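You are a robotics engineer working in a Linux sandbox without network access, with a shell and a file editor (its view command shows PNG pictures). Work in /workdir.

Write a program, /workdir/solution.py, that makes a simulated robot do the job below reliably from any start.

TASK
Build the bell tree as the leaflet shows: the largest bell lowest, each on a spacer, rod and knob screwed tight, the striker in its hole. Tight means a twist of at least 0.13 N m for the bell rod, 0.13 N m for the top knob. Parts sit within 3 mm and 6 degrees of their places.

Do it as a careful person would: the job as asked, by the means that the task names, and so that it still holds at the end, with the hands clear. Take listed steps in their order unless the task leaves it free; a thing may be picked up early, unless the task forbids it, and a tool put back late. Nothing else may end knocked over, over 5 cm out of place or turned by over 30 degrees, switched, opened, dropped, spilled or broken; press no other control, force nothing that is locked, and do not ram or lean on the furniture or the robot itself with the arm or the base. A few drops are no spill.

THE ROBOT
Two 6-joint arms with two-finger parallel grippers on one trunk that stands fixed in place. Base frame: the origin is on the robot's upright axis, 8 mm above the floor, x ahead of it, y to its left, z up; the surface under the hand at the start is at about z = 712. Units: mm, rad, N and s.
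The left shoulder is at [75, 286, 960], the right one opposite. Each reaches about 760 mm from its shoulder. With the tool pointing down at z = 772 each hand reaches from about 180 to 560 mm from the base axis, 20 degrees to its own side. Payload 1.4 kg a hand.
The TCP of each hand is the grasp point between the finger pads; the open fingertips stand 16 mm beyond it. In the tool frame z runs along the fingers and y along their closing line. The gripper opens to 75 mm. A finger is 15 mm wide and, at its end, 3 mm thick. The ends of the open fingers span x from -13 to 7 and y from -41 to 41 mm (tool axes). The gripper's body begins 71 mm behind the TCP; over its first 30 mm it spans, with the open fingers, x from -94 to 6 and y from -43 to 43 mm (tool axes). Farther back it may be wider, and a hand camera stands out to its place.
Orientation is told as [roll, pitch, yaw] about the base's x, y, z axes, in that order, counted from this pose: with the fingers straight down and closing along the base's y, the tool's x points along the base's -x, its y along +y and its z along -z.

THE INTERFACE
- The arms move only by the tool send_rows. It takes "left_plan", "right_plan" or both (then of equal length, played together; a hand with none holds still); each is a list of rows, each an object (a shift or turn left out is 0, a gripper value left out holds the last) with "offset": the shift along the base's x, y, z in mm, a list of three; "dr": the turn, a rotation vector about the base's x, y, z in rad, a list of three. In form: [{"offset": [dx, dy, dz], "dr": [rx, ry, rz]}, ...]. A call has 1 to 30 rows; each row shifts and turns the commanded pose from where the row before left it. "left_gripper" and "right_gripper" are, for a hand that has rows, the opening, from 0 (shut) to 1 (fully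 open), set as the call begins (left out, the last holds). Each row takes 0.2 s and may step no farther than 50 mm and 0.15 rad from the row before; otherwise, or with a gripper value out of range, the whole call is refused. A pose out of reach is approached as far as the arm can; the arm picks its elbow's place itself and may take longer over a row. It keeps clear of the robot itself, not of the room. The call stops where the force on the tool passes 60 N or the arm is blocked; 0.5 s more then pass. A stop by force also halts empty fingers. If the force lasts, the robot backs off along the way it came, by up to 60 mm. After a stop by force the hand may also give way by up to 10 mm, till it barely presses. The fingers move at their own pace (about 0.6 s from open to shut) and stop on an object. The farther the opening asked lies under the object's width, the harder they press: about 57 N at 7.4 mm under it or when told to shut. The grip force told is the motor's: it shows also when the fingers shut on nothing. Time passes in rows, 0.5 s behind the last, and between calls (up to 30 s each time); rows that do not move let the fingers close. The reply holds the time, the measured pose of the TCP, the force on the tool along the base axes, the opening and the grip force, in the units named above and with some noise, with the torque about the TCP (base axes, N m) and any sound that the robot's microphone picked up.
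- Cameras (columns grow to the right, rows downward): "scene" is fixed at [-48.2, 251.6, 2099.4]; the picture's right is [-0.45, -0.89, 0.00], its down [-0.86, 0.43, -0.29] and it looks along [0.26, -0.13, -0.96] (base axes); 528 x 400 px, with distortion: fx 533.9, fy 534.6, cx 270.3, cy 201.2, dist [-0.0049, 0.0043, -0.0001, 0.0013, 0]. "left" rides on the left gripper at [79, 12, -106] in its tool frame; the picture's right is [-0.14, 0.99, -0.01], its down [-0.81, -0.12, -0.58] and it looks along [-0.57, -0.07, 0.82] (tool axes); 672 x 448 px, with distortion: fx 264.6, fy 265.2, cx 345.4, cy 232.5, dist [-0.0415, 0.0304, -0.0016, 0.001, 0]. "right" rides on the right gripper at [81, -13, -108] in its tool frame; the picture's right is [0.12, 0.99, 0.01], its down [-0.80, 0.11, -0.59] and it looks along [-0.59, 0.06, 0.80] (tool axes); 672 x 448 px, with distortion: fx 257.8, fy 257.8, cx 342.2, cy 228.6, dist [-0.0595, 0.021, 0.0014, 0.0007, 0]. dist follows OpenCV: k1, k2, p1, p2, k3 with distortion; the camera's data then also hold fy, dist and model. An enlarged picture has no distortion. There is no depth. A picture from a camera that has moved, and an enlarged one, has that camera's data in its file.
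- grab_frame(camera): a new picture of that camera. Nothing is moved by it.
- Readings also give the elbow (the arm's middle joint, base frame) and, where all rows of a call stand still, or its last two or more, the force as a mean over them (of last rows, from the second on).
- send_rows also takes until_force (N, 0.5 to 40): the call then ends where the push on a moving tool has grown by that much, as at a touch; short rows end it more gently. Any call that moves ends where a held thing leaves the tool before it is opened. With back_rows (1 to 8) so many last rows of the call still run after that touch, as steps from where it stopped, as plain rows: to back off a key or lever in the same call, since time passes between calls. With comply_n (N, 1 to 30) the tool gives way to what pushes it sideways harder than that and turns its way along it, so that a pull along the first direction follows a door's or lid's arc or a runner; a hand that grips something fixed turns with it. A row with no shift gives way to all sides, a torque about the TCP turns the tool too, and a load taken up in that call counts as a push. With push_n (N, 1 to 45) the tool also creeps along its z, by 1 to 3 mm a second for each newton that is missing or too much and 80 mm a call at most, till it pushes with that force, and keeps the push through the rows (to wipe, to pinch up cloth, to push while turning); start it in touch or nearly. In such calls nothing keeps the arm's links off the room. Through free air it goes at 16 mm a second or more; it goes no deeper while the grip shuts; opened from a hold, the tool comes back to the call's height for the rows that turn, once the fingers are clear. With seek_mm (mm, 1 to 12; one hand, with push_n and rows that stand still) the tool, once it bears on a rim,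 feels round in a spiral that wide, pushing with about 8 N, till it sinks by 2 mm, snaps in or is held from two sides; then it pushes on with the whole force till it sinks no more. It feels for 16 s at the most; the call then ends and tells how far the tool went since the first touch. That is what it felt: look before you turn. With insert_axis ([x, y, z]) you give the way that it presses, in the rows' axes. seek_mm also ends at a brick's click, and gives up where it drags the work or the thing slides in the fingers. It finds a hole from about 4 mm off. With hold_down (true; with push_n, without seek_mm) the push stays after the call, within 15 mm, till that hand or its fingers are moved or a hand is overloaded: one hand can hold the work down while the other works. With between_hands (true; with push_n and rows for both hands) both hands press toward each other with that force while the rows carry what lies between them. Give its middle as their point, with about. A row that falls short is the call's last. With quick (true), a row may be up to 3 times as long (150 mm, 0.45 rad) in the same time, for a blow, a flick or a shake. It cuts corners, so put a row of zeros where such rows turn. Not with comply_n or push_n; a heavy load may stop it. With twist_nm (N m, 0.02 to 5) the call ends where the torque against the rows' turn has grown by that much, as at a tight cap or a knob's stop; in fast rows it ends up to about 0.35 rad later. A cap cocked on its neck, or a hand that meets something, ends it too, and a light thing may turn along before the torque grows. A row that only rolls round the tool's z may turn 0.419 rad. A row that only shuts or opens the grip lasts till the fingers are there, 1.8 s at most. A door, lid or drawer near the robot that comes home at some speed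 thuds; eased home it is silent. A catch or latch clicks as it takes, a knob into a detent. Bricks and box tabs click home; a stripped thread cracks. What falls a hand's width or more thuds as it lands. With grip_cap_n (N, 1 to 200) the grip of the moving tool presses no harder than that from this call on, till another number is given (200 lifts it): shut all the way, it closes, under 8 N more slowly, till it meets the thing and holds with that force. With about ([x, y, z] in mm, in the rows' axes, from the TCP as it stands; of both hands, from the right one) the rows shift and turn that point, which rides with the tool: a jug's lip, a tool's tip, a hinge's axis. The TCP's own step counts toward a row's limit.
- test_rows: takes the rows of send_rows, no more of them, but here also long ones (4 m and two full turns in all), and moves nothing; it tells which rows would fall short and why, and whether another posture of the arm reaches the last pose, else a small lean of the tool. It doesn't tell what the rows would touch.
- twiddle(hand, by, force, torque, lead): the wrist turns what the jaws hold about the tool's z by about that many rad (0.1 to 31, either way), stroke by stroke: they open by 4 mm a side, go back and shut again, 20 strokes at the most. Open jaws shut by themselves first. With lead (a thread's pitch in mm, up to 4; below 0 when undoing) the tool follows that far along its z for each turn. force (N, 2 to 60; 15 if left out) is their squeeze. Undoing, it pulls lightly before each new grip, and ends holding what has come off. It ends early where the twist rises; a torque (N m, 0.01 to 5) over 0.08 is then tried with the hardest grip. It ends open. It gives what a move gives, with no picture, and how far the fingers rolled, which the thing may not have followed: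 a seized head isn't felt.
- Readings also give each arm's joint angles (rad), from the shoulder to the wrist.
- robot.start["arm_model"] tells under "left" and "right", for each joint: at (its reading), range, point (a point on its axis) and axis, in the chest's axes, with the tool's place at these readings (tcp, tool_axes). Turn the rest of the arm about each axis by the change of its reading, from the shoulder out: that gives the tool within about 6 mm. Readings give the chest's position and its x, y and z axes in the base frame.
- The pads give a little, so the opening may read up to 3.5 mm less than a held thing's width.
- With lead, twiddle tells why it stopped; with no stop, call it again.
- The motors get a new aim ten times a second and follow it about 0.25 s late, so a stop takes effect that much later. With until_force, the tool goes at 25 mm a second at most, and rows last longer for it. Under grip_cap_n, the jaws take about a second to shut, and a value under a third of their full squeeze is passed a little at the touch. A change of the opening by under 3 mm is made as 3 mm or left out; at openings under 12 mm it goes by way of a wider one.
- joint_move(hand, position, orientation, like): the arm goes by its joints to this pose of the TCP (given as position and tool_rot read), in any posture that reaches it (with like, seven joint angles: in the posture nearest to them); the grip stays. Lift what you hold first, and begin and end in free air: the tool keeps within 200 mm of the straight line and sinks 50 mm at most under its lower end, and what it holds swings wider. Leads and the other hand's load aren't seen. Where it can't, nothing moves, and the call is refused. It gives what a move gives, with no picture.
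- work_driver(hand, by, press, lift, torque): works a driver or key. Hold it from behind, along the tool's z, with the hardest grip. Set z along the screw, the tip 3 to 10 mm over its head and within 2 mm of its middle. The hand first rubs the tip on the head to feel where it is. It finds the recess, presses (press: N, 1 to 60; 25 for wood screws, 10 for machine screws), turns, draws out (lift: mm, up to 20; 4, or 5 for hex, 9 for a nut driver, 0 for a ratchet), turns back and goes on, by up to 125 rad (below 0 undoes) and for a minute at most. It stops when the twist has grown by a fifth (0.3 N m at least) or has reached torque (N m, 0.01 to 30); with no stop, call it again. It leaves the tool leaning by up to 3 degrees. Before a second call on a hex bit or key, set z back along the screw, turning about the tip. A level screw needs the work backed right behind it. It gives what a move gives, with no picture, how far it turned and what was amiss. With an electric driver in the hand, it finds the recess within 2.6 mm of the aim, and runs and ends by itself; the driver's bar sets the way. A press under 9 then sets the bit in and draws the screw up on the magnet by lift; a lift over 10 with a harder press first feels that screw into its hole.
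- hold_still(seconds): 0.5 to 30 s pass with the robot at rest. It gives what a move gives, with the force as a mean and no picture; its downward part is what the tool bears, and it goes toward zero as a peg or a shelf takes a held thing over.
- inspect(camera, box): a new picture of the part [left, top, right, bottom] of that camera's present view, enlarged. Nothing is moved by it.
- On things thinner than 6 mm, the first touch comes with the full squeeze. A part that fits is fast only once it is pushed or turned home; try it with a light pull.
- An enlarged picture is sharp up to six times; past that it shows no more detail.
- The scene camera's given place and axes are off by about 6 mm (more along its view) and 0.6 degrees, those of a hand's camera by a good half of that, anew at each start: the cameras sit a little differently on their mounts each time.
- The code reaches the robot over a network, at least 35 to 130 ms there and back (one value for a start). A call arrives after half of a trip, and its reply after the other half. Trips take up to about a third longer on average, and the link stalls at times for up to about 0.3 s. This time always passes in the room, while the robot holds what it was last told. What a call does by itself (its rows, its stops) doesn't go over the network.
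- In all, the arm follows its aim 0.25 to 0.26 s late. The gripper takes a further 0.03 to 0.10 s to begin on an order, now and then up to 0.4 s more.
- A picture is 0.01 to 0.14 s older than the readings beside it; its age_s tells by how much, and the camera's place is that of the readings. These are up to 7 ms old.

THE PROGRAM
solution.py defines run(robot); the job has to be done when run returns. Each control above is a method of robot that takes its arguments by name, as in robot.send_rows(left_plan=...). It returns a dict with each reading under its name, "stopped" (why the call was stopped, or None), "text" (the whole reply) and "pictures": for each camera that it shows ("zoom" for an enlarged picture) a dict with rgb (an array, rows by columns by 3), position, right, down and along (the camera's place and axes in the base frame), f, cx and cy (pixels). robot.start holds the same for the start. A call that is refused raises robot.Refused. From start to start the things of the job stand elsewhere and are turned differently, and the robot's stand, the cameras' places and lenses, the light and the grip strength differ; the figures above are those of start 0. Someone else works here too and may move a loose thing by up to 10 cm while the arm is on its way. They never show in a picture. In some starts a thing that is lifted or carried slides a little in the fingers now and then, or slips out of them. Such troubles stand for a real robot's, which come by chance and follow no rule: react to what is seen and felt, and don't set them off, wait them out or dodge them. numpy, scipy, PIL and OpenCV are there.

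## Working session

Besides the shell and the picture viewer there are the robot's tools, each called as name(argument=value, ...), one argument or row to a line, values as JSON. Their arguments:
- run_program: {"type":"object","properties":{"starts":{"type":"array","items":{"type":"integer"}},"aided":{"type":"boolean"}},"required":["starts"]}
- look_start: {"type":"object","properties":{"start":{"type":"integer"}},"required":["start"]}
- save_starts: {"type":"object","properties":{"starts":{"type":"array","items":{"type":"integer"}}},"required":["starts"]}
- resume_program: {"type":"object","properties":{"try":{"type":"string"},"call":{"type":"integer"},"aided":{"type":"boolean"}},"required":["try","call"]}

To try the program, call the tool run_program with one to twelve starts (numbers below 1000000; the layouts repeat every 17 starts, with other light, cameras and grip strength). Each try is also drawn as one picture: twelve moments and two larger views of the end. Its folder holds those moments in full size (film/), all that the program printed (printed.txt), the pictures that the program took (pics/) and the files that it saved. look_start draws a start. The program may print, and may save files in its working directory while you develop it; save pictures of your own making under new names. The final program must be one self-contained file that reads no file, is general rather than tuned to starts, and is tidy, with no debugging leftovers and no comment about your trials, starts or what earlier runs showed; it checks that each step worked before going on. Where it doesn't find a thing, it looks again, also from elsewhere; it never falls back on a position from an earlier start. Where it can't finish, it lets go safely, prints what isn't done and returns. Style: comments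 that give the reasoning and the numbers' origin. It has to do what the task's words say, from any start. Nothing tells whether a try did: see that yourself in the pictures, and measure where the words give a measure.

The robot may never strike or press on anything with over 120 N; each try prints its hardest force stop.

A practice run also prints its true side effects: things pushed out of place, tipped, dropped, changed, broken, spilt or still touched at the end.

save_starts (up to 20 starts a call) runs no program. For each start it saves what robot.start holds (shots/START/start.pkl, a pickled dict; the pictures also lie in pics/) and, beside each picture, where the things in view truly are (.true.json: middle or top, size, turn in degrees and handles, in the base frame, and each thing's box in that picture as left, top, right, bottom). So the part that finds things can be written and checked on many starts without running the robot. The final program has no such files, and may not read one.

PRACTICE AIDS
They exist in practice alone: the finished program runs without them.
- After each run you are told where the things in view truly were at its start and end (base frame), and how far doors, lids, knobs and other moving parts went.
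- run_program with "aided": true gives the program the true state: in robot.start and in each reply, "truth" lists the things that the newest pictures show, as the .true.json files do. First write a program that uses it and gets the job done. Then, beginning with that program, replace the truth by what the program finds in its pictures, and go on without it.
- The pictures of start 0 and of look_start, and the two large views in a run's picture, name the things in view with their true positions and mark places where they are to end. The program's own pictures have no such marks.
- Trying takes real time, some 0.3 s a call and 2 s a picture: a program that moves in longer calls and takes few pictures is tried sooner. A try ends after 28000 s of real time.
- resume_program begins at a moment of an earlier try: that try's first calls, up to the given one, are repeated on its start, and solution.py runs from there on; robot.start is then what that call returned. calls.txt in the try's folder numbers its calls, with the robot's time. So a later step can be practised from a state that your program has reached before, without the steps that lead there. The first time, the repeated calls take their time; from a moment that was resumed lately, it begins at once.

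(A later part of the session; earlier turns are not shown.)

```bash
cd /workdir && cat src/f_arm.py
```

```text
# ----------------------------------------------------------- the arms' moves

def finger_balls():
    """Balls (x, y from the pad, z, radius) that fill a finger, small and close together toward its tip."""
    levels, backs, thicknesses = np.array(FINGER_SECTIONS[::-1], float).T
    balls = []
    for z in (14.4, 10, 5, -1, -8, -17, -27, -38, -49, -61):
        back, r = np.interp(z, levels, backs), np.interp(z, levels, thicknesses) / 2
        count = int(np.ceil((FINGER_FRONT - back) / (1.5 * r + 3))) + (z > 12)
        balls += [(x, r, z, r) for x in np.linspace(FINGER_FRONT - r, back + r, count)]
    return np.array(balls)


FINGER_BALLS = finger_balls()
BODY_BALLS = np.array([(x, y, -70, 14) for x in np.linspace(-82, -6, 5) for y in np.linspace(-36, 36, 5)]
                      + [(-46, 0, z, 36) for z in range(-100, -190, -22)] + [(-82, 0, -92, 18)])
CAMERA_BALLS = box_corners((-4.5, 4.5), (-4.5, 4.5), (-13, -6))     # a cube of 22 mm, in the camera's axes
STALK_BALLS, CAMERA_BALL_RADIUS, LINK_RADIUS = 8, 9.0, 45.0
JOINT_LEVER = np.array([450, 450, 380, 240, 180, 110])      # mm that the hand's far corners move for a radian
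JOINT_STIFFNESS = np.array([80, 80, 80, 10, 10, 10])        # N m for a radian, from the joints' lag under known loads
FREE_WAY = 14.0             # room kept on the way: the soft joints trail and sag by up to a centimetre
# The robot stops a hand that, by its readings, comes this near to the beam or to the axis of its own upper arm.
BEAM_GUARD, ARM_GUARD = 10.0, 40.0
ROW_SHIFT, ROW_TURN = 45.0, 0.14    # a little under the limits of a row
FULL_OPENING = 75.0


def tool_rotation(yaw, tilt, roll=0.0):
    """Fingers down, then tilted away from the camera's side (which lowers the camera), then turned about z."""
    angles = np.stack(np.broadcast_arrays(roll, -np.asarray(tilt), yaw), -1)
    matrices = Rotation.from_euler("xyz", angles.reshape(-1, 3)).as_matrix()
    return matrices.reshape(angles.shape[:-1] + (3, 3)) * [-1, 1, -1]


class Arm:
    """One arm, moved and read in true poses."""

    def __init__(self, robot, hand, room):
        self.robot, self.hand, self.room = robot, hand, room
        self.side = 1 if hand == "left" else -1
        self.model = ArmModel(hand, robot.start)
        self.lens = robot.start["pictures"][hand]
        self.random = np.random.default_rng(0)
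        self.other = self.load = None       # the other arm; the held thing, in tool axes
        self.rest = pose(tool_rotation(0.6 * self.side, 0.4), (300, 370 * self.side, 1040))
        self.joints, self.play = np.zeros(6), 0.0
        self.trim = np.zeros(6)             # by how much the joints' aims lead, to make up for load and friction
        self.read(robot.start)
        self.aim = self.reading

    def read(self, reply):
        roll, pitch, yaw = reply[self.hand + "_tool_rot"]
        self.reading = pose(tool_rotation(yaw, -pitch, roll), reply[self.hand + "_position"])
        self.follow(joint_angles(self.hand, self.reading))
        self.opening = reply[self.hand + "_opening"]
        self.force = np.array(reply[self.hand + "_contact_force"])
        self.moment = np.array(reply[self.hand + "_moment"])

    def follow(self, joints):
        self.play = np.clip(self.play + (joints[0] - self.joints[0]) / SWING_PLAY, -1, 1)
        self.joints = joints

    @property
    def tool(self):
        return self.model.true_pose(self.joints, self.play)

    def send(self, aims, opening=None, **options):
        """Command these poses (as the motors read them), one for each row."""
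        if opening is not None:
            options[self.hand + "_gripper"] = float(np.clip(opening / FULL_OPENING, 0, 1))
        steps = [step for before, aim in zip([self.aim] + aims, aims) for step in straight(before, aim, ROW_SHIFT, ROW_TURN)]
        for first in range(0, len(steps), 30):
            some = steps[first:first + 30]
            rows = [{"offset": (step[:3, 3] - before[:3, 3]).tolist(), "dr": turn_vector(step[:3, :3] @ before[:3, :3].T).tolist()}
                    for before, step in zip([self.aim] + some, some)]
            reply = self.robot.send_rows(**{self.hand + "_plan": rows}, **options)
            self.read(reply)
            short = [line for line in reply["text"].splitlines() if "out of reach" in line or "commanded pose" in line]
            # After a call that is cut short, the next rows count from where the hand has got to.
            self.aim = self.reading if reply["stopped"] or short else some[-1]
            if self.load is not None and self.opening < self.load.width() - 4.5:
                name, self.load, self.trim = self.load.shape.name, None, np.zeros(6)
                raise Trouble(f"the {name} has slipped out of the fingers")
            if reply["stopped"] or short:
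                raise (Trouble if reply["stopped"] else OutOfReach)(f"the {self.hand} arm stopped: {reply['stopped'] or short[0]}")

    def balls(self, joints, opening, load=None, as_read=False):
        """Middles [pose, ball, 3] and radii of balls that fill the arm, its camera and its load."""
        tool, points, axes = forward(self.hand, joints if as_read else joints + self.model.joint_error(joints, 0.0))
        camera = apply(self.model.mount(), CAMERA_BALLS)
        rows = [(*middle, CAMERA_BALL_RADIUS) for middle in (*camera, *np.linspace(camera.mean(0), (-13, 0, -120), STALK_BALLS))]
        rows += [FINGER_BALLS * [1, side, 1, 1] + [0, side * opening / 2, 0, 0] for side in (-1, 1)] + [BODY_BALLS]
        if load is not None:
            rows += [np.linspace((*load.at(7), 7), (*load.at(load.height - 7), 7), int(load.height / 10)),
                     [(*load.at(10), load.radius + 1)]]
        rows = np.vstack(rows)
        links = np.concatenate([np.linspace(points[:, 2], points[:, 3], 7, axis=1),      # forearm; the wrist's motor
                                np.linspace(points[:, 3], points[:, 4], 3, axis=1) - 62 * axes[:, 4, None]], 1)
        middles = np.concatenate([apply(tool, rows[:, :3]), links], 1)
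        return middles if as_read else apply(self.model.foot(), middles), np.r_[rows[:, 3], [LINK_RADIUS] * links.shape[1]]

    def bulk(self, joints=None):
        """Middles of balls of 60 mm radius that hold the whole arm, for the other one to keep off."""
        tool, points, axes = forward(self.hand, self.joints if joints is None else joints)
        hand = apply(tool, [(-15, 0, -30), (-50, 0, -65), (-44, 0, -115), (45, 0, -105)])
        return np.vstack([hand, points[4], points[4] - 50 * axes[4], np.linspace(points[1], points[2], 6),
                          np.linspace(points[2], points[3], 6)])

    def gaps(self, joints, opening, load, other, ignore=()):
        """Each ball's distance from the room and the rest of the robot, and the balls' radii."""
        joints = np.atleast_2d(joints)
        middles, radii = self.balls(joints, opening, load)
        flat = middles.reshape(-1, 3)
        gaps = np.minimum(self.room.distance(flat, ignore), cdist(flat, other).min(1) - 60).reshape(len(middles), -1)
        as_read, points = self.balls(joints, opening, load, as_read=True)[0], forward(self.hand, joints)[1]
        offsets, upper_arm = as_read - points[:, 1, None], unit(points[:, 2] - points[:, 1])[:, None]
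        aside = norm(offsets - upper_arm * np.clip(np.sum(offsets * upper_arm, -1, keepdims=True), -10, UPPER_ARM))
        gaps = np.minimum(gaps, np.where(radii < LINK_RADIUS, aside - ARM_GUARD, np.inf))
        guarded = np.arange(len(radii)) >= len(CAMERA_BALLS) + STALK_BALLS     # the camera only has to miss the true beam
        return np.minimum(gaps, np.where(guarded, BEAM.distance(as_read) - BEAM_GUARD, np.inf)) - radii, radii

    def clearance(self, joints):
        """For each row of joint angles, the least distance between the arm with its load and anything else."""
        return self.gaps(joints, self.opening, self.load, self.other.bulk())[0].min(1)

    def elbow_room(self, joints, opening, ignore):
        """The like for slow work at a thing, with the other arm at rest. Room counts in full at the fingertips,
        which the camera guides, and less at the thick parts far from them."""
        gaps, radii = self.gaps(joints, opening, None, self.other.bulk(self.other.model.read_joints(self.other.rest)), ignore)
        return (gaps / np.interp(radii, (2, 20), (1, 2.5))).min(1)

    def way_to(self, goal, detour=0):
        """Corners of a free way through joint space: two trees grow toward each other, then corners are cut."""
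        ends = np.array([self.joints, goal])
        room_at_ends = self.clearance(ends) - 2

        def free_part(start, end):
            way = np.linspace(start, end, int(norm((end - start) * JOINT_LEVER) / 14) + 2)
            # Near an end that is in a tight spot, where the arm goes slowly, less room has to do.
            margin = np.minimum(FREE_WAY, (room_at_ends + 0.1 * cdist(way * JOINT_LEVER, ends * JOINT_LEVER)).min(1))
            good = (self.clearance(way) >= margin) & (self.wrist_reach(way) > 60)
            return way[:max(1, len(way) if good.all() else good.argmin() - 1)]

        trees = [[[self.joints]], [[goal]]]
        for attempt in range(detour, 400):
            spread = min(attempt, 15) * 15 / JOINT_LEVER
            via = self.joints + self.random.random() * (goal - self.joints) + spread * self.random.normal(size=6)
            via = np.clip(via, JOINT_RANGE[0] + 0.03, JOINT_RANGE[1] - 0.03) if attempt else via
            for tree in trees:
                branch = min(tree, key=lambda b: norm((b[-1] - via) * JOINT_LEVER))
                tree.append(branch + [free_part(branch[-1], via)[-1]])
            if np.allclose(trees[0][-1][-1], trees[1][-1][-1]):
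                corners, way = trees[0][-1] + trees[1][-1][-2::-1], [0]
                while way[-1] < len(corners) - 1:
                    way.append(next((k for k in range(len(corners) - 1, way[-1] + 1, -1)
                                     if np.allclose(free_part(corners[way[-1]], corners[k])[-1], corners[k])), way[-1] + 1))
                return [corners[k] for k in way]
        raise OutOfReach(f"the {self.hand} arm finds no free way")

    def wrist_reach(self, joints):
        """How far the wrist is out from the swing axis; close to it a pose no longer tells the swing."""
        _, points, axes = forward(self.hand, joints)
        return np.sum((points[..., 4, :] - points[..., 0, :]) * np.cross(axes[..., 1, :], UP), -1)

    def reachable(self, tools):
        """Joint angles for true tool poses, and the room that these leave to the ends of their ranges."""
        joints = self.model.read_joints(tools)
        straight_elbow = joint_angles(self.hand, inverse(self.model.foot()) @ tools)[..., 2] < ELBOW_CRANK + 0.01
        return joints, np.where(straight_elbow | (self.wrist_reach(joints) < 90), -1, joint_room(joints))

    def travel(self, tool, opening=None):
        """Go to a true pose by a free way, easing in and out of each stretch."""
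        goal = self.model.read_joints(tool)
        self.opening = max(self.opening, opening or 0)
        if self.load is None:
            self.trim = np.zeros(6)
        for attempt in range(4):
            corners, aims = self.way_to(goal, detour=3 * attempt), []
            for start, end in zip(corners, corners[1:]):
                count = int(norm((end - start) * np.maximum(JOINT_LEVER, 260)) / 30) + 2
                share = (1 - np.cos(np.linspace(0, np.pi, count + 1)[1:, None])) / 2
                aims += self.aims_for(start + share * (end - start))
                self.follow(start)
            try:
                return self.send(aims + aims[-1:], opening)
            except OutOfReach:      # the arm keeps clear of the robot by itself, which the planned way didn't know of
                if attempt == 3:
                    raise

    def aims_for(self, joints):
        return list(forward(self.hand, np.clip(joints + self.trim, JOINT_RANGE[0] + 0.02, JOINT_RANGE[1] - 0.02))[0])

    def lead(self, joints, point, force, moment=np.zeros(3)):
        """The joints are springs: by this much their aims lead where a point of the tool exerts a force and a moment."""
        tool, points, axes = forward(self.hand, joints)
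        levers = np.cross(axes, apply(tool, point)[..., None, :] - points) / 1000
        return (np.sum(levers * np.asarray(force)[..., None, :], -1) + axes @ moment) / JOINT_STIFFNESS

    def line(self, tool, step=15.0, **options):
        """Go straight to a true pose."""
        aims = self.aims_for(self.model.read_joints(straight(self.tool, tool, step, step / 200)))
        return self.send(aims + aims[-1:], **options)

    def settle(self, tool, sideways, height, point, tries=6):
        """Load and friction leave the joints off their aims: trim these till a point of the tool is within limits."""
        goal = self.model.read_joints(tool)
        for _ in range(tries):
            miss = apply(tool, point) - apply(self.tool, point)
            missing = goal - self.model.read_joints(self.tool)
            if norm(miss[:2]) < sideways and abs(miss[2]) < height and np.abs(missing).max() < 0.015:
                return True
            self.trim = np.clip(self.trim + 0.7 * missing, -0.07, 0.07)
            self.send(self.aims_for(np.array([goal, goal])))
        return False

    def set_opening(self, opening, **options):
        self.send([self.aim] * 4, opening, **options)

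    # The hand's camera.

    def outlook(self, tool=None):
        """The geometry of a picture taken now, or from this tool pose, without taking it."""
        view = View(self.lens)
        view.tool, view.opening = self.tool if tool is None else tool, self.opening
        view.frame = view.tool @ self.model.mount()
        return view

    def taken(self, picture):
        view = View(picture)
        self.follow(joint_angles(self.hand, view.frame @ inverse(self.model.told_mount)))
        self.model.register(view, self.play)
        view.opening = self.opening
        return view

    def picture(self):
        return self.taken(self.robot.grab_frame(camera=self.hand)["pictures"][self.hand])

    def zoom(self, points, margin):
        """An enlarged picture that holds these points and so many mm around them; up to six times it is sharp."""
        view, points = self.outlook(), np.atleast_2d(points)
        around = view.project(points[:, None] + margin * np.vstack([np.eye(3), -np.eye(3), unit(box_corners(*[(-1, 1)] * 3))]))
        low, high = np.clip(around.min((0, 1)), 0, view.size), np.clip(around.max((0, 1)), 0, view.size)
        size = view.size * np.clip(((high - low) / view.size).max(), 1 / 6, 1)
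        corner = np.clip((low + high - size) / 2, 0, view.size - size)
        box = np.r_[corner, corner + size].tolist()
        return self.taken(self.robot.inspect(camera=self.hand, box=box)["pictures"]["zoom"])

    def distance(self, points):
        """Below 0 in the gripper, so that it can stand among the things that hide others from the other camera."""
        local = (points - self.tool[:3, 3]) @ self.tool[:3, :3]
        return np.where(within_gripper(local, self.opening) | within_gripper(local - [0, 0, 2], self.opening + 2), -1, 1)

    def sees(self, points, margin, tool=None):
        """Whether points and so many mm around them are in the picture, and not behind a hand or a thing."""
        view, points = self.outlook(tool), np.atleast_2d(points)
        around = (points[:, None] + margin * np.vstack([np.eye(3), -np.eye(3)])).reshape(-1, 3)
        near_hand = view.place + unit(around - view.place)[:, None] * np.arange(40, 170, 2.5)[:, None]
        sights = np.linspace(view.place, points + 35 * unit(view.place - points), 60).reshape(-1, 3)
        middles, radii = self.other.balls(self.other.joints[None], self.other.opening)
        return bool(view.inside(view.project(around)).all() and view.local(points)[:, 2].min() > 60
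                    and not within_gripper((near_hand - view.tool[:3, 3]) @ view.tool[:3, :3], self.opening).any()
                    and self.room.distance(sights, self.room.unknown).min() > 3 and (cdist(sights, middles[0]) - radii).min() > margin)

    def viewpoint(self, points, slopes, distances, wanted):
        """A free tool pose, near the present one, from which the camera sees these points. slopes is the range of
        the angle to the upright; wanted tells of directions toward the camera which of them will do."""
        count, view, middle = 3000, self.outlook(), np.atleast_2d(points).mean(0)
        slope, around = self.random.uniform(*slopes, count), self.random.uniform(0, 2 * np.pi, count)
        toward = np.column_stack([np.sin(slope) * np.cos(around), np.sin(slope) * np.sin(around), np.cos(slope)])
        sight = view.rays([view.size * [0.5, 0.24]])[0] @ view.tool[:3, :3]     # amid the part that no finger hides
        rotations = (turn(toward * self.random.uniform(-np.pi, np.pi, (count, 1)))
                     @ turn(unit(np.cross(toward, sight)) * angle(sight, -toward)[:, None]))
        eyes = middle + toward * self.random.uniform(*distances, (count, 1))
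        tools = pose(rotations, eyes - rotations @ self.model.mount()[:3, 3])
        joints, room = self.reachable(tools)
        good = (room > 0.08) & wanted(toward)
        order = np.nonzero(good)[0][np.argsort(norm((joints[good] - self.joints) * JOINT_LEVER))]
        for some in np.array_split(order, len(order) // 20 + 1) if len(order) else ():
            for k in some[self.clearance(joints[some]) > FREE_WAY + 4]:
                if self.sees(points, 16, tools[k]):
                    return tools[k]
        return None
```

```bash
cd /workdir && cat src/e_survey.py src/a_geom.py
```

```text
# ----------------------------------------------------------------- obstacles

class Slab:
    """A block: the pose of its top's middle (y along its length), its half sizes and its depth under the top."""

    def __init__(self, frame, half, depth=100.0):
        self.frame, self.half, self.depth = frame, np.array(half, float), depth

    @classmethod
    def spanning(cls, xs, ys, zs):
        return cls(pose(place=(np.mean(xs), np.mean(ys), zs[1])), (np.ptp(xs) / 2, np.ptp(ys) / 2), np.ptp(zs))

    @property
    def top(self):
        return self.frame[2, 3]

    def local(self, points):
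        return (points - self.frame[:3, 3]) @ self.frame[:3, :3]

    def beyond(self, points):
        """How far points lie outside the rectangle, seen from above (below 0 within it)."""
        return (np.abs(self.local(points)[..., :2]) - self.half).max(-1)

    def distance(self, points):
        x, y, z = np.moveaxis(np.abs(self.local(points) + UP * self.depth / 2) - np.r_[self.half, self.depth / 2], -1, 0)
        outside = np.sqrt(np.maximum(x, 0) ** 2 + np.maximum(y, 0) ** 2 + np.maximum(z, 0) ** 2)
        return outside + np.minimum(np.maximum(np.maximum(x, y), z), 0)


# The robot's own beam under its shoulders, as its cameras show it; on it stand the arms' feet and a mast.
BEAM = Slab.spanning((-100, 162), (-425, 425), (797, 865))
ON_BEAM = [Slab.spanning((-75, -5), (-35, 35), (865, 2000)), *(Slab(pose(place=foot), (42, 42)) for foot in ARM_FOOT.values())]


class Room:
    """All that the arms have to keep off."""

    NEAR = 70.0     # distances beyond this are of no interest

    def __init__(self):
        self.know_nothing()

    def know_nothing(self):
        """Until the table has been looked at, the arms stay above all that may stand there and well within the walls."""
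        self.unknown = [Slab.spanning((380, 900), (-900, 900), (0, 965)), Slab.spanning((0, 900), (-900, 900), (0, 860))]
        self.walls = [Slab.spanning((-500, 900), ys, (0, 2000)) for ys in ((-900, -485), (620, 900))]
        self.table = self.mat = self.base = self.battens = self.leaflet = None
        self.beam, self.things = BEAM, []

    def distance(self, points, ignore=()):
        gaps = np.full(len(points), self.NEAR)
        for slab in (self.beam, *ON_BEAM, self.table, self.mat, self.base, self.battens, self.leaflet, *self.walls, *self.unknown):
            if slab is not None and slab not in ignore:
                gaps = np.minimum(gaps, slab.distance(points))
        things = [thing for thing in self.things if thing not in ignore]
        for thing, apart in zip(things, cdist(np.reshape([thing.middle for thing in things], (-1, 3)), points)):
            near = np.nonzero(apart < np.hypot(thing.radius, thing.height / 2) + gaps)[0]
            if len(near):
                gaps[near] = np.minimum(gaps[near], thing.distance(points[near]))
        return gaps


# ------------------------------------------------------- survey of the table
# Each picture is sorted by colour into mat, table and things. A spot holds a thing if nearly all the pictures that
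# show it agree, which drops the leaflet's drawings, the floor and the arms.

TABLE_HEIGHT, MAT_THICKNESS = 712.0, 14.0


def colour_masks(views):
    """For each picture of one camera, masks of the green mat and of what is neither mat nor table."""
    logs = [np.log(cv2.GaussianBlur(view.rgb.astype(np.float32), (0, 0), 0.8) + 8) for view in views]
    upper = np.vstack([log[:len(log) // 2:4, ::4].reshape(-1, 3) for log in logs])     # the half that looks down
    upper = upper[upper.max(1) < np.log(258)]
    white = np.median(upper[upper.sum(1) > np.percentile(upper.sum(1), 85)] @ (np.eye(3) - 1 / 3), axis=0)
    greens = (upper - white) @ [-1, 1, 0]
    mat_green = np.median(greens[greens > 0.6 * np.percentile(greens, 96)])
    masks = []
    for log in logs:
        greenish, yellowish, light = (log - white) @ [-1, 1, 0], (log - white) @ [0.5, 0.5, -1], log.mean(2)
        ground = cv2.medianBlur((40 * light).astype(np.uint8), 91) / 40
        coloured = (greenish < -0.13) | (greenish > 2 * mat_green + 0.05) | (yellowish > 0.27) | (yellowish < -0.17)
        mat = ~coloured & (greenish > 0.55 * mat_green)
        masks.append((mat, coloured | (light < ground - np.where(mat, 0.75, 0.3))))
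    return masks


def agreement(views, masks, area, cell):
    """A grid of points on a slab's top, and for each the share of the pictures whose mask covers it."""
    # The projection is smooth: it is worked out for every eighth cell and interpolated between them.
    axes = [8 * cell * np.arange(-count, count + 1) for count in np.ceil(area.half / (8 * cell))]
    points = apply(area.frame, np.stack(np.meshgrid(*axes, [0], indexing="ij"), -1)[:, :, 0])

    def fine(values):
        return cv2.resize(values.astype(np.float32), None, fx=8, fy=8)[4:-4, 4:-4]

    votes = 0
    for view, mask in zip(views, masks):
        free = ~gripper_mask(view, 2)
        free[[0, -1]] = free[:, [0, -1]] = False
        steepness = unit(view.place - points)[..., 2] ** 3      # flat views show a thing's neighbours over it
        votes += sample(np.float32(np.dstack([mask & free, free])), fine(view.project(points))) * fine(steepness)[..., None]
    return fine(points).astype(float), votes[..., 0] / np.maximum(votes[..., 1], 0.6)


def mat_slab(views, masks, heights):
    """The largest green patch, at the height where the pictures agree best on its outline."""
    found = []
    for z in heights:
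        points, share = agreement(views, masks, Slab.spanning((100, 750), (-550, 650), (0, z)), 3)
        patch = cv2.morphologyEx(np.uint8(share > 0.5), cv2.MORPH_OPEN, np.ones((7, 7)))
        for outline in cv2.findContours(patch, cv2.RETR_EXTERNAL, cv2.CHAIN_APPROX_NONE)[0]:
            column, row = outline[:, 0].T
            if len(row) > 400:
                found.append((np.hypot(*np.gradient(share))[row, column].mean(), z, points[row, column, :2]))
    if not found:
        raise Trouble("the mat is not in the pictures")
    _, z, outline = max(found, key=lambda item: item[0])
    middle, size, degrees = cv2.minAreaRect(np.float32(outline))
    yaw = (np.radians(degrees + 90 * (size[0] > size[1])) + np.pi / 2) % np.pi - np.pi / 2
    return Slab(pose(turn(UP * yaw), (*middle, z)), np.sort(size) / 2)


def base_middle(views, masks, mat):
    """The wooden base is by far the largest thing on the mat, and lies square to it."""
    points, share = agreement(views, masks, Slab(shifted(mat.frame, 12 * UP), mat.half), 2)
    cover = cv2.GaussianBlur(cv2.blur(share, (85, 53)), (0, 0), 3)
    return points.reshape(-1, 3)[cover.argmax()]


def lumps(views, masks, room):
    """Middles and rough radii of what lies on the mat and on the table around it."""
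    found = []
    for height in (8, 8 - MAT_THICKNESS):
        points, share = agreement(views, masks, Slab(shifted(room.mat.frame, height * UP), room.mat.half + 190), 2)
        local = room.leaflet.local(points)
        allowed = (local[..., 2] > 5) | (np.abs(local[..., 1]) > room.leaflet.half[1] - 25)
        allowed &= (room.table.beyond(points) < 0) & (room.battens.beyond(points) > 0)
        solid = ndimage.binary_closing(allowed & (cv2.GaussianBlur(share, (0, 0), 0.7) > 0.58), iterations=2)
        depth = 2 * cv2.distanceTransform(np.uint8(allowed & ndimage.binary_fill_holes(solid)), cv2.DIST_L2, 5)
        smooth = cv2.GaussianBlur(depth, (0, 0), 1.2)
        peaks = (smooth > 2.8) & (smooth == cv2.dilate(smooth, np.ones((5, 5))))
        peaks &= np.sign(height) * room.mat.beyond(points) < 12
        found += zip(points[peaks], depth[peaks])
    kept = []
    for middle, radius in sorted(found, key=lambda lump: -lump[1]):
        if all(norm((middle - other)[:2]) > size + 8 for other, size in kept):
            kept.append((middle, radius))
    return kept


def beam_slab(views):
    """The calibrated arms may be a centimetre off against the beam. Its front edges show dark against the table."""
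    moves = np.array([pose(turn(yaw * UP), (x, 0, 0)) for x in range(-24, 25, 2) for yaw in np.linspace(-0.06, 0.06, 25)])
    edges = apply(BEAM.frame, box_corners(BEAM.half[:1], np.linspace(-380, 380, 20), (0, -BEAM.depth)))
    votes = 0
    for view in views:
        light, free = view.tones.mean(2), np.float32(~gripper_mask(view, 3))
        inner, outer = (view.project(apply(moves, edges + [x, 0, 0])) for x in (-2, 2))
        votes += np.sum(view.inside(inner) * sample(free, inner) * np.tanh((sample(light, outer) - sample(light, inner)) / 20), 1)
    return Slab(moves[votes.argmax()] @ BEAM.frame, BEAM.half, BEAM.depth)


def leaflet_slab(points, mat):
    """The leaflet leans behind the mat. Nearly all the spots of the calibration are on its print."""
    points = points[(points[:, 2] > mat.top + 15) & (np.abs(mat.local(points)[:, 0] - 300) < 200)]
    on_it = norm(points - np.median(points, axis=0)) < 250
    for tolerance in (40, 20, 10, 5, 5):
        middle = points[on_it].mean(0)
        normal = np.linalg.svd(points[on_it] - middle, full_matrices=False)[2][2]
        on_it = (np.abs((points - middle) @ normal) < tolerance) & (norm(points - middle) < 350)
    normal *= -np.sign(normal[0])
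    along = unit(np.cross(normal, UP))
    axes = np.column_stack([np.cross(along, normal), along, normal])
    local = (points[on_it] - middle) @ axes
    return Slab(pose(axes, middle + axes @ ((local.min(0) + local.max(0)) / 2 * [1, 1, 0])), np.ptp(local, axis=0)[:2] / 2 + 40)
import collections
import contextlib
import functools
import itertools

import cv2
import numpy as np
from scipy import ndimage, sparse
from scipy.optimize import least_squares
from scipy.spatial.distance import cdist
from scipy.spatial.transform import Rotation

UP = np.array([0.0, 0.0, 1.0])
HANDS = ("left", "right")


class Trouble(Exception):
    """A step did not work; the text tells what was seen or felt."""


class OutOfReach(Trouble):
    """An arm could not take a pose; it has touched nothing."""


# ------------------------------------------------------------------ geometry
# Poses are 4 x 4 matrices, lengths mm, angles rad.

def unit(v):
    v = np.asarray(v, float)
    return v / np.maximum(np.linalg.norm(v, axis=-1, keepdims=True), 1e-12)


def norm(v):
    return np.linalg.norm(v, axis=-1)


def angle(a, b):
    return np.arccos(np.clip(np.sum(unit(a) * unit(b), axis=-1), -1, 1))


def turn(vector):
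    return Rotation.from_rotvec(vector).as_matrix()


def turn_vector(matrix):
    return Rotation.from_matrix(matrix).as_rotvec()


def turn_onto(a, b):
    """The least turn that takes direction a to direction b."""
    return turn(unit(np.cross(a, b) + [1e-9, 0, 0]) * angle(a, b))


def pose(rotation=np.eye(3), place=(0, 0, 0)):
    shape = np.broadcast_shapes(np.shape(rotation)[:-2], np.shape(place)[:-1])
    result = np.zeros(shape + (4, 4))
    result[..., :3, :3], result[..., :3, 3], result[..., 3, 3] = rotation, place, 1
    return result


def shifted(frame, by):
    return pose(place=by) @ frame


def turned(frame, vector, about):
    rotation = turn(vector)
    return pose(rotation, about - rotation @ about) @ frame


def apply(frame, points):
    points = np.asarray(points, float)
    if points.ndim == 1:
        return frame[..., :3, :3] @ points + frame[..., :3, 3]
    return points @ np.swapaxes(frame[..., :3, :3], -1, -2) + frame[..., None, :3, 3]


def straight(start, end, step, step_angle=0.1):
    """Poses on the straight way from start (left out) to end."""
    shift = end[:3, 3] - start[:3, 3]
    spin = turn_vector(end[:3, :3] @ start[:3, :3].T)
    count = int(max(1, np.ceil(norm(shift) / step), np.ceil(norm(spin) / step_angle)))
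    share = np.arange(1, count + 1)[:, None] / count
    return pose(turn(share * spin) @ start[:3, :3], start[:3, 3] + share * shift)


inverse = np.linalg.inv


# ---------------------------------------------------------------- kinematics
# Link lengths and joint ranges are those of robot.start["arm_model"]. The six angles here are: swing about the
# upright, shoulder, elbow, wrist pitch, wrist side tilt (0 in the middle) and roll.

ARM_FOOT = {"left": np.array([60.0, 300.0, 960.0]), "right": np.array([60.0, -300.0, 960.0])}
SHOULDER_OUT, UPPER_ARM, FOREARM, ELBOW_CRANK, WRIST_LINK = 20.0, 264.0, 252.25, 0.2402, 74.0
WRIST_TO_TCP = np.array([44.0, 0.0, 166.3])
JOINT_RANGE = np.array([[-2.5, -1.53, 0.45, -1.535, -1.3, -2.059], [2.5, 2.05, 3.05, 1.535, 1.3, 2.059]])


def forward(hand, q):
    """Tool pose, and each joint's point and axis, for joint angles q[..., 6]."""
    q = np.asarray(q, float)
    zero = np.zeros_like(q[..., 0])
    out = np.stack([np.cos(q[..., 0]), np.sin(q[..., 0]), zero], -1)
    side = np.cross(UP, out)

    def leaning(by):
        return np.sin(by)[..., None] * out + np.cos(by)[..., None] * UP

    shoulder = ARM_FOOT[hand] + SHOULDER_OUT * out
    elbow = shoulder + UPPER_ARM * leaning(q[..., 1])
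    pitch = elbow + FOREARM * leaning(q[..., 1] + q[..., 2] - ELBOW_CRANK)
    link = leaning(q[..., 1] + q[..., 2] + q[..., 3])
    wrist = pitch + WRIST_LINK * link
    across = np.cross(side, link)
    tilt, roll = q[..., 4, None], q[..., 5, None]
    z = np.cos(tilt) * link - np.sin(tilt) * side
    x = np.cos(roll) * across + np.sin(roll) * np.cross(z, across)
    rotation = np.stack([x, np.cross(z, x), z], -1)
    points = np.stack([shoulder - SHOULDER_OUT * out, shoulder, elbow, pitch, wrist, wrist], -2)
    axes = np.stack([0 * out + UP, side, side, side, across, z], -2)
    return pose(rotation, wrist + rotation @ WRIST_TO_TCP), points, axes


def joint_angles(hand, tool):
    """Joint angles (elbow up) for tool poses; out of reach the elbow comes out straight, which is out of range."""
    rotation = tool[..., :3, :3]
    x, z = rotation[..., 0], rotation[..., 2]
    wrist = tool[..., :3, 3] - rotation @ WRIST_TO_TCP - ARM_FOOT[hand]
    out = unit(wrist * [1, 1, 0])
    side = np.cross(UP, out)
    lean = np.arctan2(np.sum(z * out, -1), z[..., 2]) % (2 * np.pi)
    r = norm(wrist[..., :2]) - SHOULDER_OUT - WRIST_LINK * np.sin(lean)
    h = wrist[..., 2] - WRIST_LINK * np.cos(lean)
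    bend = np.arccos(np.clip((r * r + h * h - UPPER_ARM ** 2 - FOREARM ** 2) / (2 * UPPER_ARM * FOREARM), -1, 1))
    shoulder = np.arctan2(r, h) - np.arctan2(FOREARM * np.sin(bend), UPPER_ARM + FOREARM * np.cos(bend))
    across = np.cos(lean)[..., None] * out - np.sin(lean)[..., None] * UP
    return np.stack([np.arctan2(out[..., 1], out[..., 0]), shoulder, bend + ELBOW_CRANK,
                     lean - shoulder - bend - ELBOW_CRANK, -np.arcsin(np.clip(np.sum(z * side, -1), -1, 1)),
                     np.arctan2(np.sum(x * np.cross(z, across), -1), np.sum(x * across, -1))], -1)


def joint_room(q):
    """How far the joint nearest to an end of its range is from it."""
    return np.minimum(q - JOINT_RANGE[0], JOINT_RANGE[1] - q).min(-1)


# The gripper in tool axes, from the task's figures and as the other hand's camera sees it. A finger is a wedge;
# each row is z, the x of its back and its thickness there. Its front, toward the camera, is straight at x = 7.
FINGER_SECTIONS = [(16, -4, 3), (0, -20, 5), (-12, -32, 7.5), (-38, -64, 17), (-52, -96, 20), (-71, -96, 20)]
FINGER_FRONT = 7.0


def box_corners(*spans):
    return np.array(list(itertools.product(*spans)), float)


def gripper_pieces(opening):
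    """Corners of convex pieces that make up the fingers, the gripper's body and the wrist."""
    pieces = [np.vstack([box_corners((FINGER_FRONT, back), side * (opening / 2 + np.array([0, thick])), [z])
                         for z, back, thick in pair])
              for side in (-1, 1) for pair in zip(FINGER_SECTIONS, FINGER_SECTIONS[1:])]
    return pieces + [box_corners((-94, 7), (-46, 46), (-82, -58)), box_corners((-92, -13), (-31, 31), (-195, -82))]
```

```bash
cd /workdir && cat src/d_shape.py
```

```text
# --------------------------------------------------------- the parts' shapes
# All parts are turned parts. Their outlines were measured in enlarged pictures; a whole set is some percent
# larger or smaller, and that scale is measured anew.

CRISP, THREAD, FLUTED = 0.05, 0.12, 0.4     # kinds of edge, by how far they stray from their circle
PLAIN, UNSEEN = 0.0, -1.0                   # a corner that shows only as an outline, and one that never shows


class Shape:
    """Rows of radius, height and kind of edge, running outward along the foot, up the side and in along the top."""

    RIM, STEP = 12.0, 0.1       # margin and cell of the table of distances

    def __init__(self, name, *outline):
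        rows = np.array(outline, float)
        self.name, self.outline, self.roughness = name, rows[:, :2], rows[:, 2]
        self.radius, self.height = self.outline.max(0)
        mirrored = np.where(self.outline[:, :1] > 0, self.outline, self.outline - [self.RIM, 0])
        solid = np.zeros(np.int32((self.outline.max(0)[::-1] + 2 * self.RIM) / self.STEP), np.uint8)
        cv2.fillPoly(solid, [np.int32(np.round((mirrored + self.RIM) / self.STEP))], 1)
        self.distances = self.STEP * (cv2.distanceTransform(1 - solid, cv2.DIST_L2, 5)
                                      - cv2.distanceTransform(solid, cv2.DIST_L2, 5))

    def distance(self, radius, height):
        row, column = (height + self.RIM) / self.STEP + 0.5, (radius + self.RIM) / self.STEP + 0.5
        i, j = np.clip(row, 0, len(self.distances) - 1), np.minimum(column, self.distances.shape[1] - 1)
        return self.distances[i.astype(int), j.astype(int)] + self.STEP * np.hypot(row - i, column - j)

    def edges(self, eye_radius, eye_height):
        """Rows of point, tangent and roughness for the creases and outlines seen from an eye on the x side."""
        step = np.roll(self.outline, -1, 0) - self.outline
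        normal = unit(step)[:, ::-1] * [1, -1]
        sway = normal[:, 0] * eye_radius + 1e-9
        steady = np.sum(normal * ([0, eye_height] - self.outline), 1)     # a face shows where sway cos + steady > 0
        rows = []
        for k, ((r, h), rough) in enumerate(zip(self.outline, self.roughness)):
            if rough == UNSEEN:
                continue
            around = np.linspace(0, 2 * np.pi, int(18 * np.sqrt(r)), endpoint=False)
            below, above = (sway[i] * np.cos(around) + steady[i] > 0 for i in (k - 1, k))
            rows += [(r * np.cos(a), r * np.sin(a), h, -np.sin(a), np.cos(a), 0, max(rough, CRISP))
                     for a in around[(below | above) if rough else (below != above)]]
            if abs(steady[k]) < abs(sway[k]) and r + step[k, 0] / 2 > 0:
                count = int(np.ceil(norm(step[k]) / 1.5))
                rough = max(CRISP, min(rough, np.roll(self.roughness, -1)[k]))
                for a in np.array([-1, 1]) * np.arccos(-steady[k] / sway[k]):
                    spread = np.array([[np.cos(a), np.sin(a), 0], UP])
                    rows += [(*(self.outline[k] + share * step[k]) @ spread, *unit(step[k]) @ spread, rough)
                             for share in (np.arange(count) + 0.5) / count]
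        return np.array(rows)


def bell_shape(colour, r):
    """Skirt with a coloured band, shoulder, flat top with a coloured ring, chamfered bore."""
    return Shape(colour + " bell", (r - 2, 0, CRISP), (r, 0, CRISP), (r + 0.1, 2.8, CRISP), (r + 0.1, 8.85, CRISP),
                 (r - 2, 13.8, PLAIN), (10.96, 19, CRISP), (8.43, 19, CRISP), (5.62, 19, CRISP), (4.63, 17.8, CRISP),
                 (4.63, 15.7, CRISP), (5.62, 14.5, CRISP), (10, 14.5, PLAIN), (r - 2, 8.5, PLAIN))


BELLS = [bell_shape(colour, 29 - 2 * k) for k, colour in enumerate("red orange yellow green teal blue purple".split())]
SPACER = Shape("spacer", (4.52, 1.03, CRISP), (5.5, 0, CRISP), (7.8, 0, CRISP), (7.8, 19.35, CRISP), (5.5, 19.35, CRISP),
               (4.52, 18.32, CRISP))
KNOB = Shape("knob", (0, 14, PLAIN), (4.2, 14, PLAIN), (4.2, 1.2, CRISP), (5.4, 0, CRISP), (12.8, 0, FLUTED),
             (12.8, 19.3, FLUTED), (11.04, 22, CRISP), (0, 22, PLAIN))
ROD = Shape("rod", (0, 0, PLAIN), (12.8, 0, FLUTED), (12.8, 19.3, FLUTED), (11.04, 22, CRISP), (3.98, 22, CRISP),
            (3.98, 191, CRISP), (3.93, 199.7, THREAD), (2.97, 201.5, CRISP), (0, 201.5, PLAIN))
STUD = Shape("stud", (0, 0, PLAIN), (3.97, 0, THREAD), (3.97, 8.7, THREAD), (2.97, 10.5, CRISP), (0, 10.5, PLAIN))
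STRIKER = Shape("striker", (0, 0, PLAIN), (2.95, 0, CRISP), (2.95, 85, CRISP), (6, 85, CRISP), (7, 86, CRISP),
                (7, 137, CRISP), (5, 140, CRISP), (0, 140, PLAIN))
HOLDER = Shape("striker's holder", (4.5, 0, PLAIN), (12.8, 0, THREAD), (12.8, 21.8, THREAD), (4.5, 21.8, THREAD))
# The wood around the striker's hole, drawn as a flat plate of which only the inner rim shows.
HOLE = Shape("striker's hole", (3.9, 0, UNSEEN), (9, 0, UNSEEN), (9, 1, UNSEEN), (3.9, 1, CRISP))


class Thing:
    """A shape somewhere: the middle of its foot and its axis."""

    def __init__(self, shape, foot, axis, scale):
        self.shape, self.foot, self.axis, self.scale = shape, np.array(foot, float), unit(axis), scale
        self.match = 0.0        # the share of its edges that its last pictures showed
        self.doubt = None       # the covariance of the place found in them

    @property
    def radius(self):
        return self.scale * self.shape.radius

    @property
    def height(self):
        return self.scale * self.shape.height

    @property
    def middle(self):
        return self.foot + self.height / 2 * self.axis

    @property
    def top(self):
        return self.foot + self.height * self.axis

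    @property
    def lying(self):
        return abs(self.axis[2]) < 0.6

    @property
    def slender(self):
        return self.shape in (ROD, STRIKER)

    @property
    def upward(self):
        """The way off the face on which it rests."""
        return UP if self.lying else np.sign(self.axis[2]) * self.axis

    def width(self, closing=(0, 1, 0)):
        """Its size between fingers that close along this line; the rod is gripped by its shaft."""
        if abs(self.axis @ closing) > 0.7:
            return self.height
        return 8 * self.scale if self.shape is ROD else 2 * self.radius

    def same_as(self, other):
        return self.shape is other.shape and norm(self.middle - other.middle) < 10

    def at(self, level):
        return self.foot + level * self.axis

    def upright(self, foot):
        return Thing(self.shape, foot, UP, self.scale)

    def lowest(self, direction):
        along = self.axis @ direction
        return self.foot @ direction + self.scale * (self.shape.outline @ [-np.sqrt(max(1 - along ** 2, 0)), along]).min()

    def carried(self, frame):
        return Thing(self.shape, apply(frame, self.foot), frame[:3, :3] @ self.axis, self.scale)

    def distance(self, points):
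        offset = (points - self.foot) / self.scale
        height = offset @ self.axis
        radius = np.sqrt(np.maximum(np.einsum("...i,...i", offset, offset) - height * height, 0))
        return self.scale * self.shape.distance(radius, height)

    def edges(self, view, others=()):
        """Points on the edges that a picture should show, with their normals in the picture and their roughness."""
        eye = (view.place - self.foot) / self.scale
        across = unit(np.cross(self.axis, eye) + 1e-9)
        axes = np.array([np.cross(across, self.axis), across, self.axis])
        rows = self.shape.edges(*(axes @ eye)[::2])
        points, tangents = self.foot + self.scale * rows[:, :3] @ axes, rows[:, 3:6] @ axes
        pixels = view.project(points)
        normals = unit(view.project(points + 0.1 * tangents) - pixels)[:, ::-1] * [1, -1]
        toward, far = unit(view.place - points)[:, None], norm(view.place - points)[:, None]
        sight = points[:, None] + toward * np.geomspace(0.5, 70, 60)[:, None]
        shown = view.inside(pixels, 4) & (self.distance(sight).min(1) > -0.16)
        for other in others:
            if getattr(other, "hand", None) != view.hand:
                shown &= other.distance(sight).min(1) > 0.6
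        near_hand = view.place - toward * np.minimum(np.arange(40, 170, 2.5), far - 2)[..., None]
        shown &= ~within_gripper((near_hand - view.tool[:3, 3]) @ view.tool[:3, :3], view.opening).any(1)
        return points[shown], normals[shown], rows[shown, 6]


def within_gripper(points, opening):
    """Whether points in tool axes lie in a finger, with a little to spare, or in the gripper's body."""
    x, y, z = points[..., 0], np.abs(points[..., 1]) - opening / 2, points[..., 2]
    levels, backs, thicknesses = np.array(FINGER_SECTIONS[::-1], float).T
    flank = (x < FINGER_FRONT + 1) & (x > np.interp(z, levels, backs) - 1) & (z < levels[-1] + 1)
    return flank & (((y > -0.2) & (y < np.interp(z, levels, thicknesses) + 1.5)) | (z < -56))


# ------------------------------------------------ fitting shapes to pictures

DIRECTIONS = 12


@functools.lru_cache(6)
def edge_map(view, factor):
    """For each of some directions, how surely an edge runs there, in a picture reduced by this factor."""
    small = cv2.GaussianBlur(cv2.resize(view.tones, None, fx=factor, fy=factor, interpolation=cv2.INTER_AREA),
                             (0, 0), 0.6)
    gx, gy = (cv2.Scharr(small, cv2.CV_32F, *order, scale=1 / 32) for order in ((1, 0), (0, 1)))
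    cos2, sin2 = np.mean(gx * gx - gy * gy, 2), np.mean(2 * gx * gy, 2)
    power = np.hypot(cos2, sin2) + 1e-9
    ridge = (power / cv2.dilate(power, np.ones((3, 3)))) * power / (power + 12 * np.median(power) + 1)
    layers = [ridge * np.maximum((cos2 * np.cos(a) + sin2 * np.sin(a)) / power, 0) ** 5
              for a in 2 * np.pi * np.arange(DIRECTIONS) / DIRECTIONS]
    return np.array([cv2.GaussianBlur(cv2.dilate(np.float32(layer), np.ones((3, 3))), (0, 0), 0.7) for layer in layers])


def search(guesses, views, middle, reach, rise, others=(), grain=0.5):
    """Shift each guess by up to reach sideways and rise up or down to where its edges suit best. Best first.
    With one picture the shifts go across the line of sight only."""
    step = max(1.5 * grain, reach / 16)
    shifts = np.stack(np.meshgrid(*[step * np.arange(-(span // step), span // step + 1)
                                    for span in (reach, reach, rise * (len(views) > 1))]), -1).reshape(-1, 3)
    if len(views) == 1:
        shifts = shifts @ turn_onto(views[0].place - middle, UP)
    slack = np.ones((2 * int(step / grain / 2 + 0.3) + 1,) * 2)
    maps = []
    for view in views:
        factor = np.clip(np.round(56 / (grain * view.pixels_per_mm(middle))), 4, 56) / 56
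        layers = edge_map(view, factor)
        moves = np.int32(np.round(factor * (view.project(middle + shifts) - view.project(middle))))
        window = np.abs(moves).max()
        maps.append((factor, np.pad(layers, [(0, 0)] + [(window, window + 1)] * 2), 2 * window + 1, moves + window))
    found = []
    for guess in guesses:
        total, count = np.zeros(len(shifts)), 30       # the 30 keep a guess with few edges from winning by chance
        for view, (factor, layers, size, moves) in zip(views, maps):
            points, normals, _ = guess.edges(view, others)
            pixels = np.int32((view.project(points) + 0.5) * factor)
            direction = np.int32(np.round(np.arctan2(normals[:, 1], normals[:, 0]) / np.pi * DIRECTIONS)) % DIRECTIONS
            score = np.zeros((size, size), np.float32)
            for (u, v), d in zip(pixels, direction):
                score += layers[d, v:v + size, u:u + size]
            total += (0.3 * score + 0.7 * cv2.dilate(score, slack))[moves[:, 1], moves[:, 0]]
            count += len(points)
        found.append(guess.carried(pose(place=shifts[total.argmax()])))
        found[-1].match = total.max() / count
    return sorted(found, key=lambda thing: -thing.match)


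def edge_offsets(view, pixels, normals, reach):
    """For each pixel, how far along its normal the nearest clear edge lies, and how clear it is (0 to 1)."""
    span = int(np.ceil(2 * reach.max())) + 3
    along = np.arange(-span, span + 1)
    lines = pixels[:, None] + along[:, None] * normals[:, None]
    aside = 1.5 * normals[:, None, ::-1] * [1, -1]
    tones = np.array([sample(view.tones, lines + k * aside) for k in (-2, -1, 0, 1, 2)])
    slope = norm(ndimage.gaussian_filter1d(tones.mean(0), 1.1, axis=1, order=1, mode="nearest"))
    askew = norm(ndimage.gaussian_filter1d(tones[3:].mean(0) - tones[:2].mean(0), 1.1, axis=1)) / 4.5
    before, here, after = slope[:, :-2], slope[:, 1:-1], slope[:, 2:]
    clear = (here >= before) * (here > after) * here ** 4 / (here ** 4 + view.noise ** 4 + (2 * askew[:, 1:-1]) ** 4)
    rows = np.arange(len(pixels))
    best = (clear * here ** 0.3 * np.exp(-0.5 * (along[1:-1] / reach[:, None]) ** 2)).argmax(1)
    before, here, after = before[rows, best], here[rows, best], after[rows, best]
    fine = np.clip(0.5 * (after - before) / (2 * here - before - after + 1e-6), -0.5, 0.5)
    return along[1:-1][best] + fine, clear[rows, best]


VIEW_SCATTER = 0.7      # mm by which a picture may be off against the next, after the calibration


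def refine(thing, views, expected, spreads, others=(), pivot=None):
    """Fit a thing's edges to the pictures. spreads tell how far it may be from `expected`: sideways and in
    height (both at the pivot, a height along its axis), in tilt and in scale."""
    pivot = thing.height / 2 if pivot is None else pivot
    scatter = VIEW_SCATTER if len(views) > 1 else 1e-3
    spreads = np.r_[np.array(spreads, float)[[0, 0, 1, 2, 2, 2, 3]], [scatter] * 2 * len(views)]
    drifts, centre = np.zeros((len(views), 2)), thing.foot + pivot * thing.axis
    for k, view in enumerate(views if len(views) > 1 else ()):
        alone = centre + search([thing], [view], centre, 3, 0, others)[0].foot - thing.foot
        drifts[k] = (view.project(alone) - view.project(centre)) / view.pixels_per_mm(centre)
    for slack in (0.8, 0.6, 0.4, 0.25, 0.15, 0.1, 0.05):
        centre = thing.foot + pivot * thing.axis
        state = np.r_[centre - expected.foot - pivot * expected.axis, np.cross(expected.axis, thing.axis),
                      thing.scale / expected.scale - 1, drifts.ravel()]
        matrix, pull, hits = np.diag(spreads ** -2.0), -state / spreads ** 2, [np.zeros(10)]
        for k, view in enumerate(views):
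            points, normals, rough = thing.edges(view, others)
            if len(points) < 8:
                continue
            pixels, size = view.project(points), view.pixels_per_mm(points)
            tolerance = (slack + 1.5 * rough) * size + 0.6
            miss, clear = edge_offsets(view, pixels + drifts[k] * size[:, None], normals, tolerance)
            by_shift = np.stack([np.sum((view.project(points + 0.01 * e) - pixels) * normals, 1) / 0.01
                                 for e in np.eye(3)], 1)
            slopes = np.zeros((len(points), len(state)))
            slopes[:, :7] = np.column_stack([by_shift, np.cross(points - centre, by_shift),
                                             np.sum((points - centre) * by_shift, 1)])
            slopes[:, 7 + 2 * k:9 + 2 * k] = normals * size[:, None]
            hits.append(clear / (1 + (miss / tolerance) ** 4))
            # Neighbouring points share their errors: a picture counts as 40 measurements at the most.
            weight = hits[-1] * min(0.3, 40 / len(points)) / (rough * size + 0.25) ** 2
            matrix += slopes.T @ (weight[:, None] * slopes)
            pull += slopes.T @ (weight * miss)
        step = np.linalg.solve(matrix, pull)
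        axis, growth = turn(step[3:6]) @ thing.axis, 1 + step[6]
        thing = Thing(thing.shape, centre + step[:3] - pivot * growth * axis, axis, thing.scale * growth)
        thing.match, thing.doubt = np.concatenate(hits).mean(), inverse(matrix)[:3, :3]
        drifts += step[7:].reshape(-1, 2)
    return thing


GOOD_MATCH = 0.55       # share of a shape's edges that has to show; a wrong shape or place gets up to about 0.4
FAIR_MATCH = 0.47       # enough where the place is known to a few millimetres
SURE_MATCH = 0.74       # beyond what a shape gets that is only partly right


def ring_of_axes(slope, count):
    around = 2 * np.pi * np.arange(count) / count
    return list(np.column_stack([np.sin(slope) * np.cos(around), np.sin(slope) * np.sin(around), [np.cos(slope)] * count]))


def other_ways_to_lie(shape):
    """A bell leans on the mat's edge or lies on its back; the rest lie on their sides or stand on their heads."""
    if shape in BELLS:
        return ring_of_axes(0.2, 7) + ring_of_axes(0.4, 13) + ring_of_axes(0.6, 18) + [-UP] + ring_of_axes(2.88, 8)
    level = ring_of_axes(np.pi / 2, 32)
    return {SPACER: level[:16], KNOB: level + [-UP], HOLDER: []}.get(shape, ring_of_axes(np.pi / 2, 64))


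def right_colour(thing, views):
    """Knob, holder and the rod's foot are much alike in their edges. Against the mat or the table, the logarithm
    of red over blue is about 0.1 for the black knob, 0.6 for wood and 1.2 for brass."""
    spots = thing.at(10) + box_corners(*[range(-4, 5, 2)] * 3)
    ratios = [(np.median(sample(view.rgb, view.project(spots)[None]), (0, 1)) + 4) / (np.median(view.rgb, (0, 1)) + 4)
              for view in views]
    low, high = {KNOB: (-9, 0.3), HOLDER: (0.25, 0.9), ROD: (0.7, 9)}.get(thing.shape, (-9, 9))
    return low < np.mean(np.log(ratios) @ [1, 0, -1]) < high


def identify(middle, radius, views, scale, scale_spread, others=()):
    """The shape and pose that suit the close-ups of a lump best, if any does."""
    shapes = [shape for shape in (*BELLS, SPACER, KNOB, ROD, HOLDER, STRIKER) if views and radius - 7 < shape.radius < radius + 14]
    best = None
    # A standing striker is found by its holder, a fallen one by its handle.
    for axes in (lambda shape: [UP] * (shape is not STRIKER), other_ways_to_lie):
        guesses = [Thing(shape, middle - (100 if shape is STRIKER else 10) * axis, axis, scale)
                   for shape in shapes for axis in axes(shape)]
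        for guess in search(guesses, views, middle, 15, 20, others)[:4] if guesses else ():
            thing = refine(guess, views, guess, (5, 5, 0.2, scale_spread), others, (middle - guess.foot) @ guess.axis)
            if (best is None or thing.match > best.match) and right_colour(thing, views):
                best = thing
        if best is not None and best.shape in BELLS and 0.35 < best.match < SURE_MATCH:
            # All bells have the same top, which alone gives a fair match: try every size under it.
            sizes = [Thing(shape, best.foot, best.axis, best.scale) for shape in BELLS]
            best = max((refine(size, views, size, (5, 5, 0.2, scale_spread), others) for size in sizes), key=lambda fit: fit.match)
        if best is not None and best.match > SURE_MATCH:
            break
    return best if best is not None and best.match > GOOD_MATCH else None


def best_fit(thing, views, reach, lean, pivot, others=()):
    """Search around a thing's expected pose, then refine the most promising finds. It may be off by up to reach
    at the pivot (a height on its axis), and by about `lean` in its direction."""
    centre = thing.at(pivot)
    # Directions are tried in steps that move its ends by about a millimetre.
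    step = max(1.2 / max(thing.height / 2, thing.radius), lean / 2.5)
    axes = [UP] + [axis for k in range(1, int(1.5 * lean / step) + 1) for axis in ring_of_axes(k * step, 6 * k)]
    axes = np.array(axes) @ turn_onto(UP, thing.axis).T
    depths = [0] if len(views) > 1 else [0, -3, 3]      # one picture tells the depth only by size
    guesses = [Thing(thing.shape, centre + depth * unit(centre - views[0].place) - pivot * axis, axis, thing.scale)
               for axis in axes for depth in depths]
    spread = max(2, reach / 4)
    fits = [refine(guess, views, thing, (spread, spread, lean, 1e-4), others, pivot)
            for guess in search(guesses, views, centre, reach, min(reach, 6), others)[:2]]
    return max(fits, key=lambda fit: fit.match)
```

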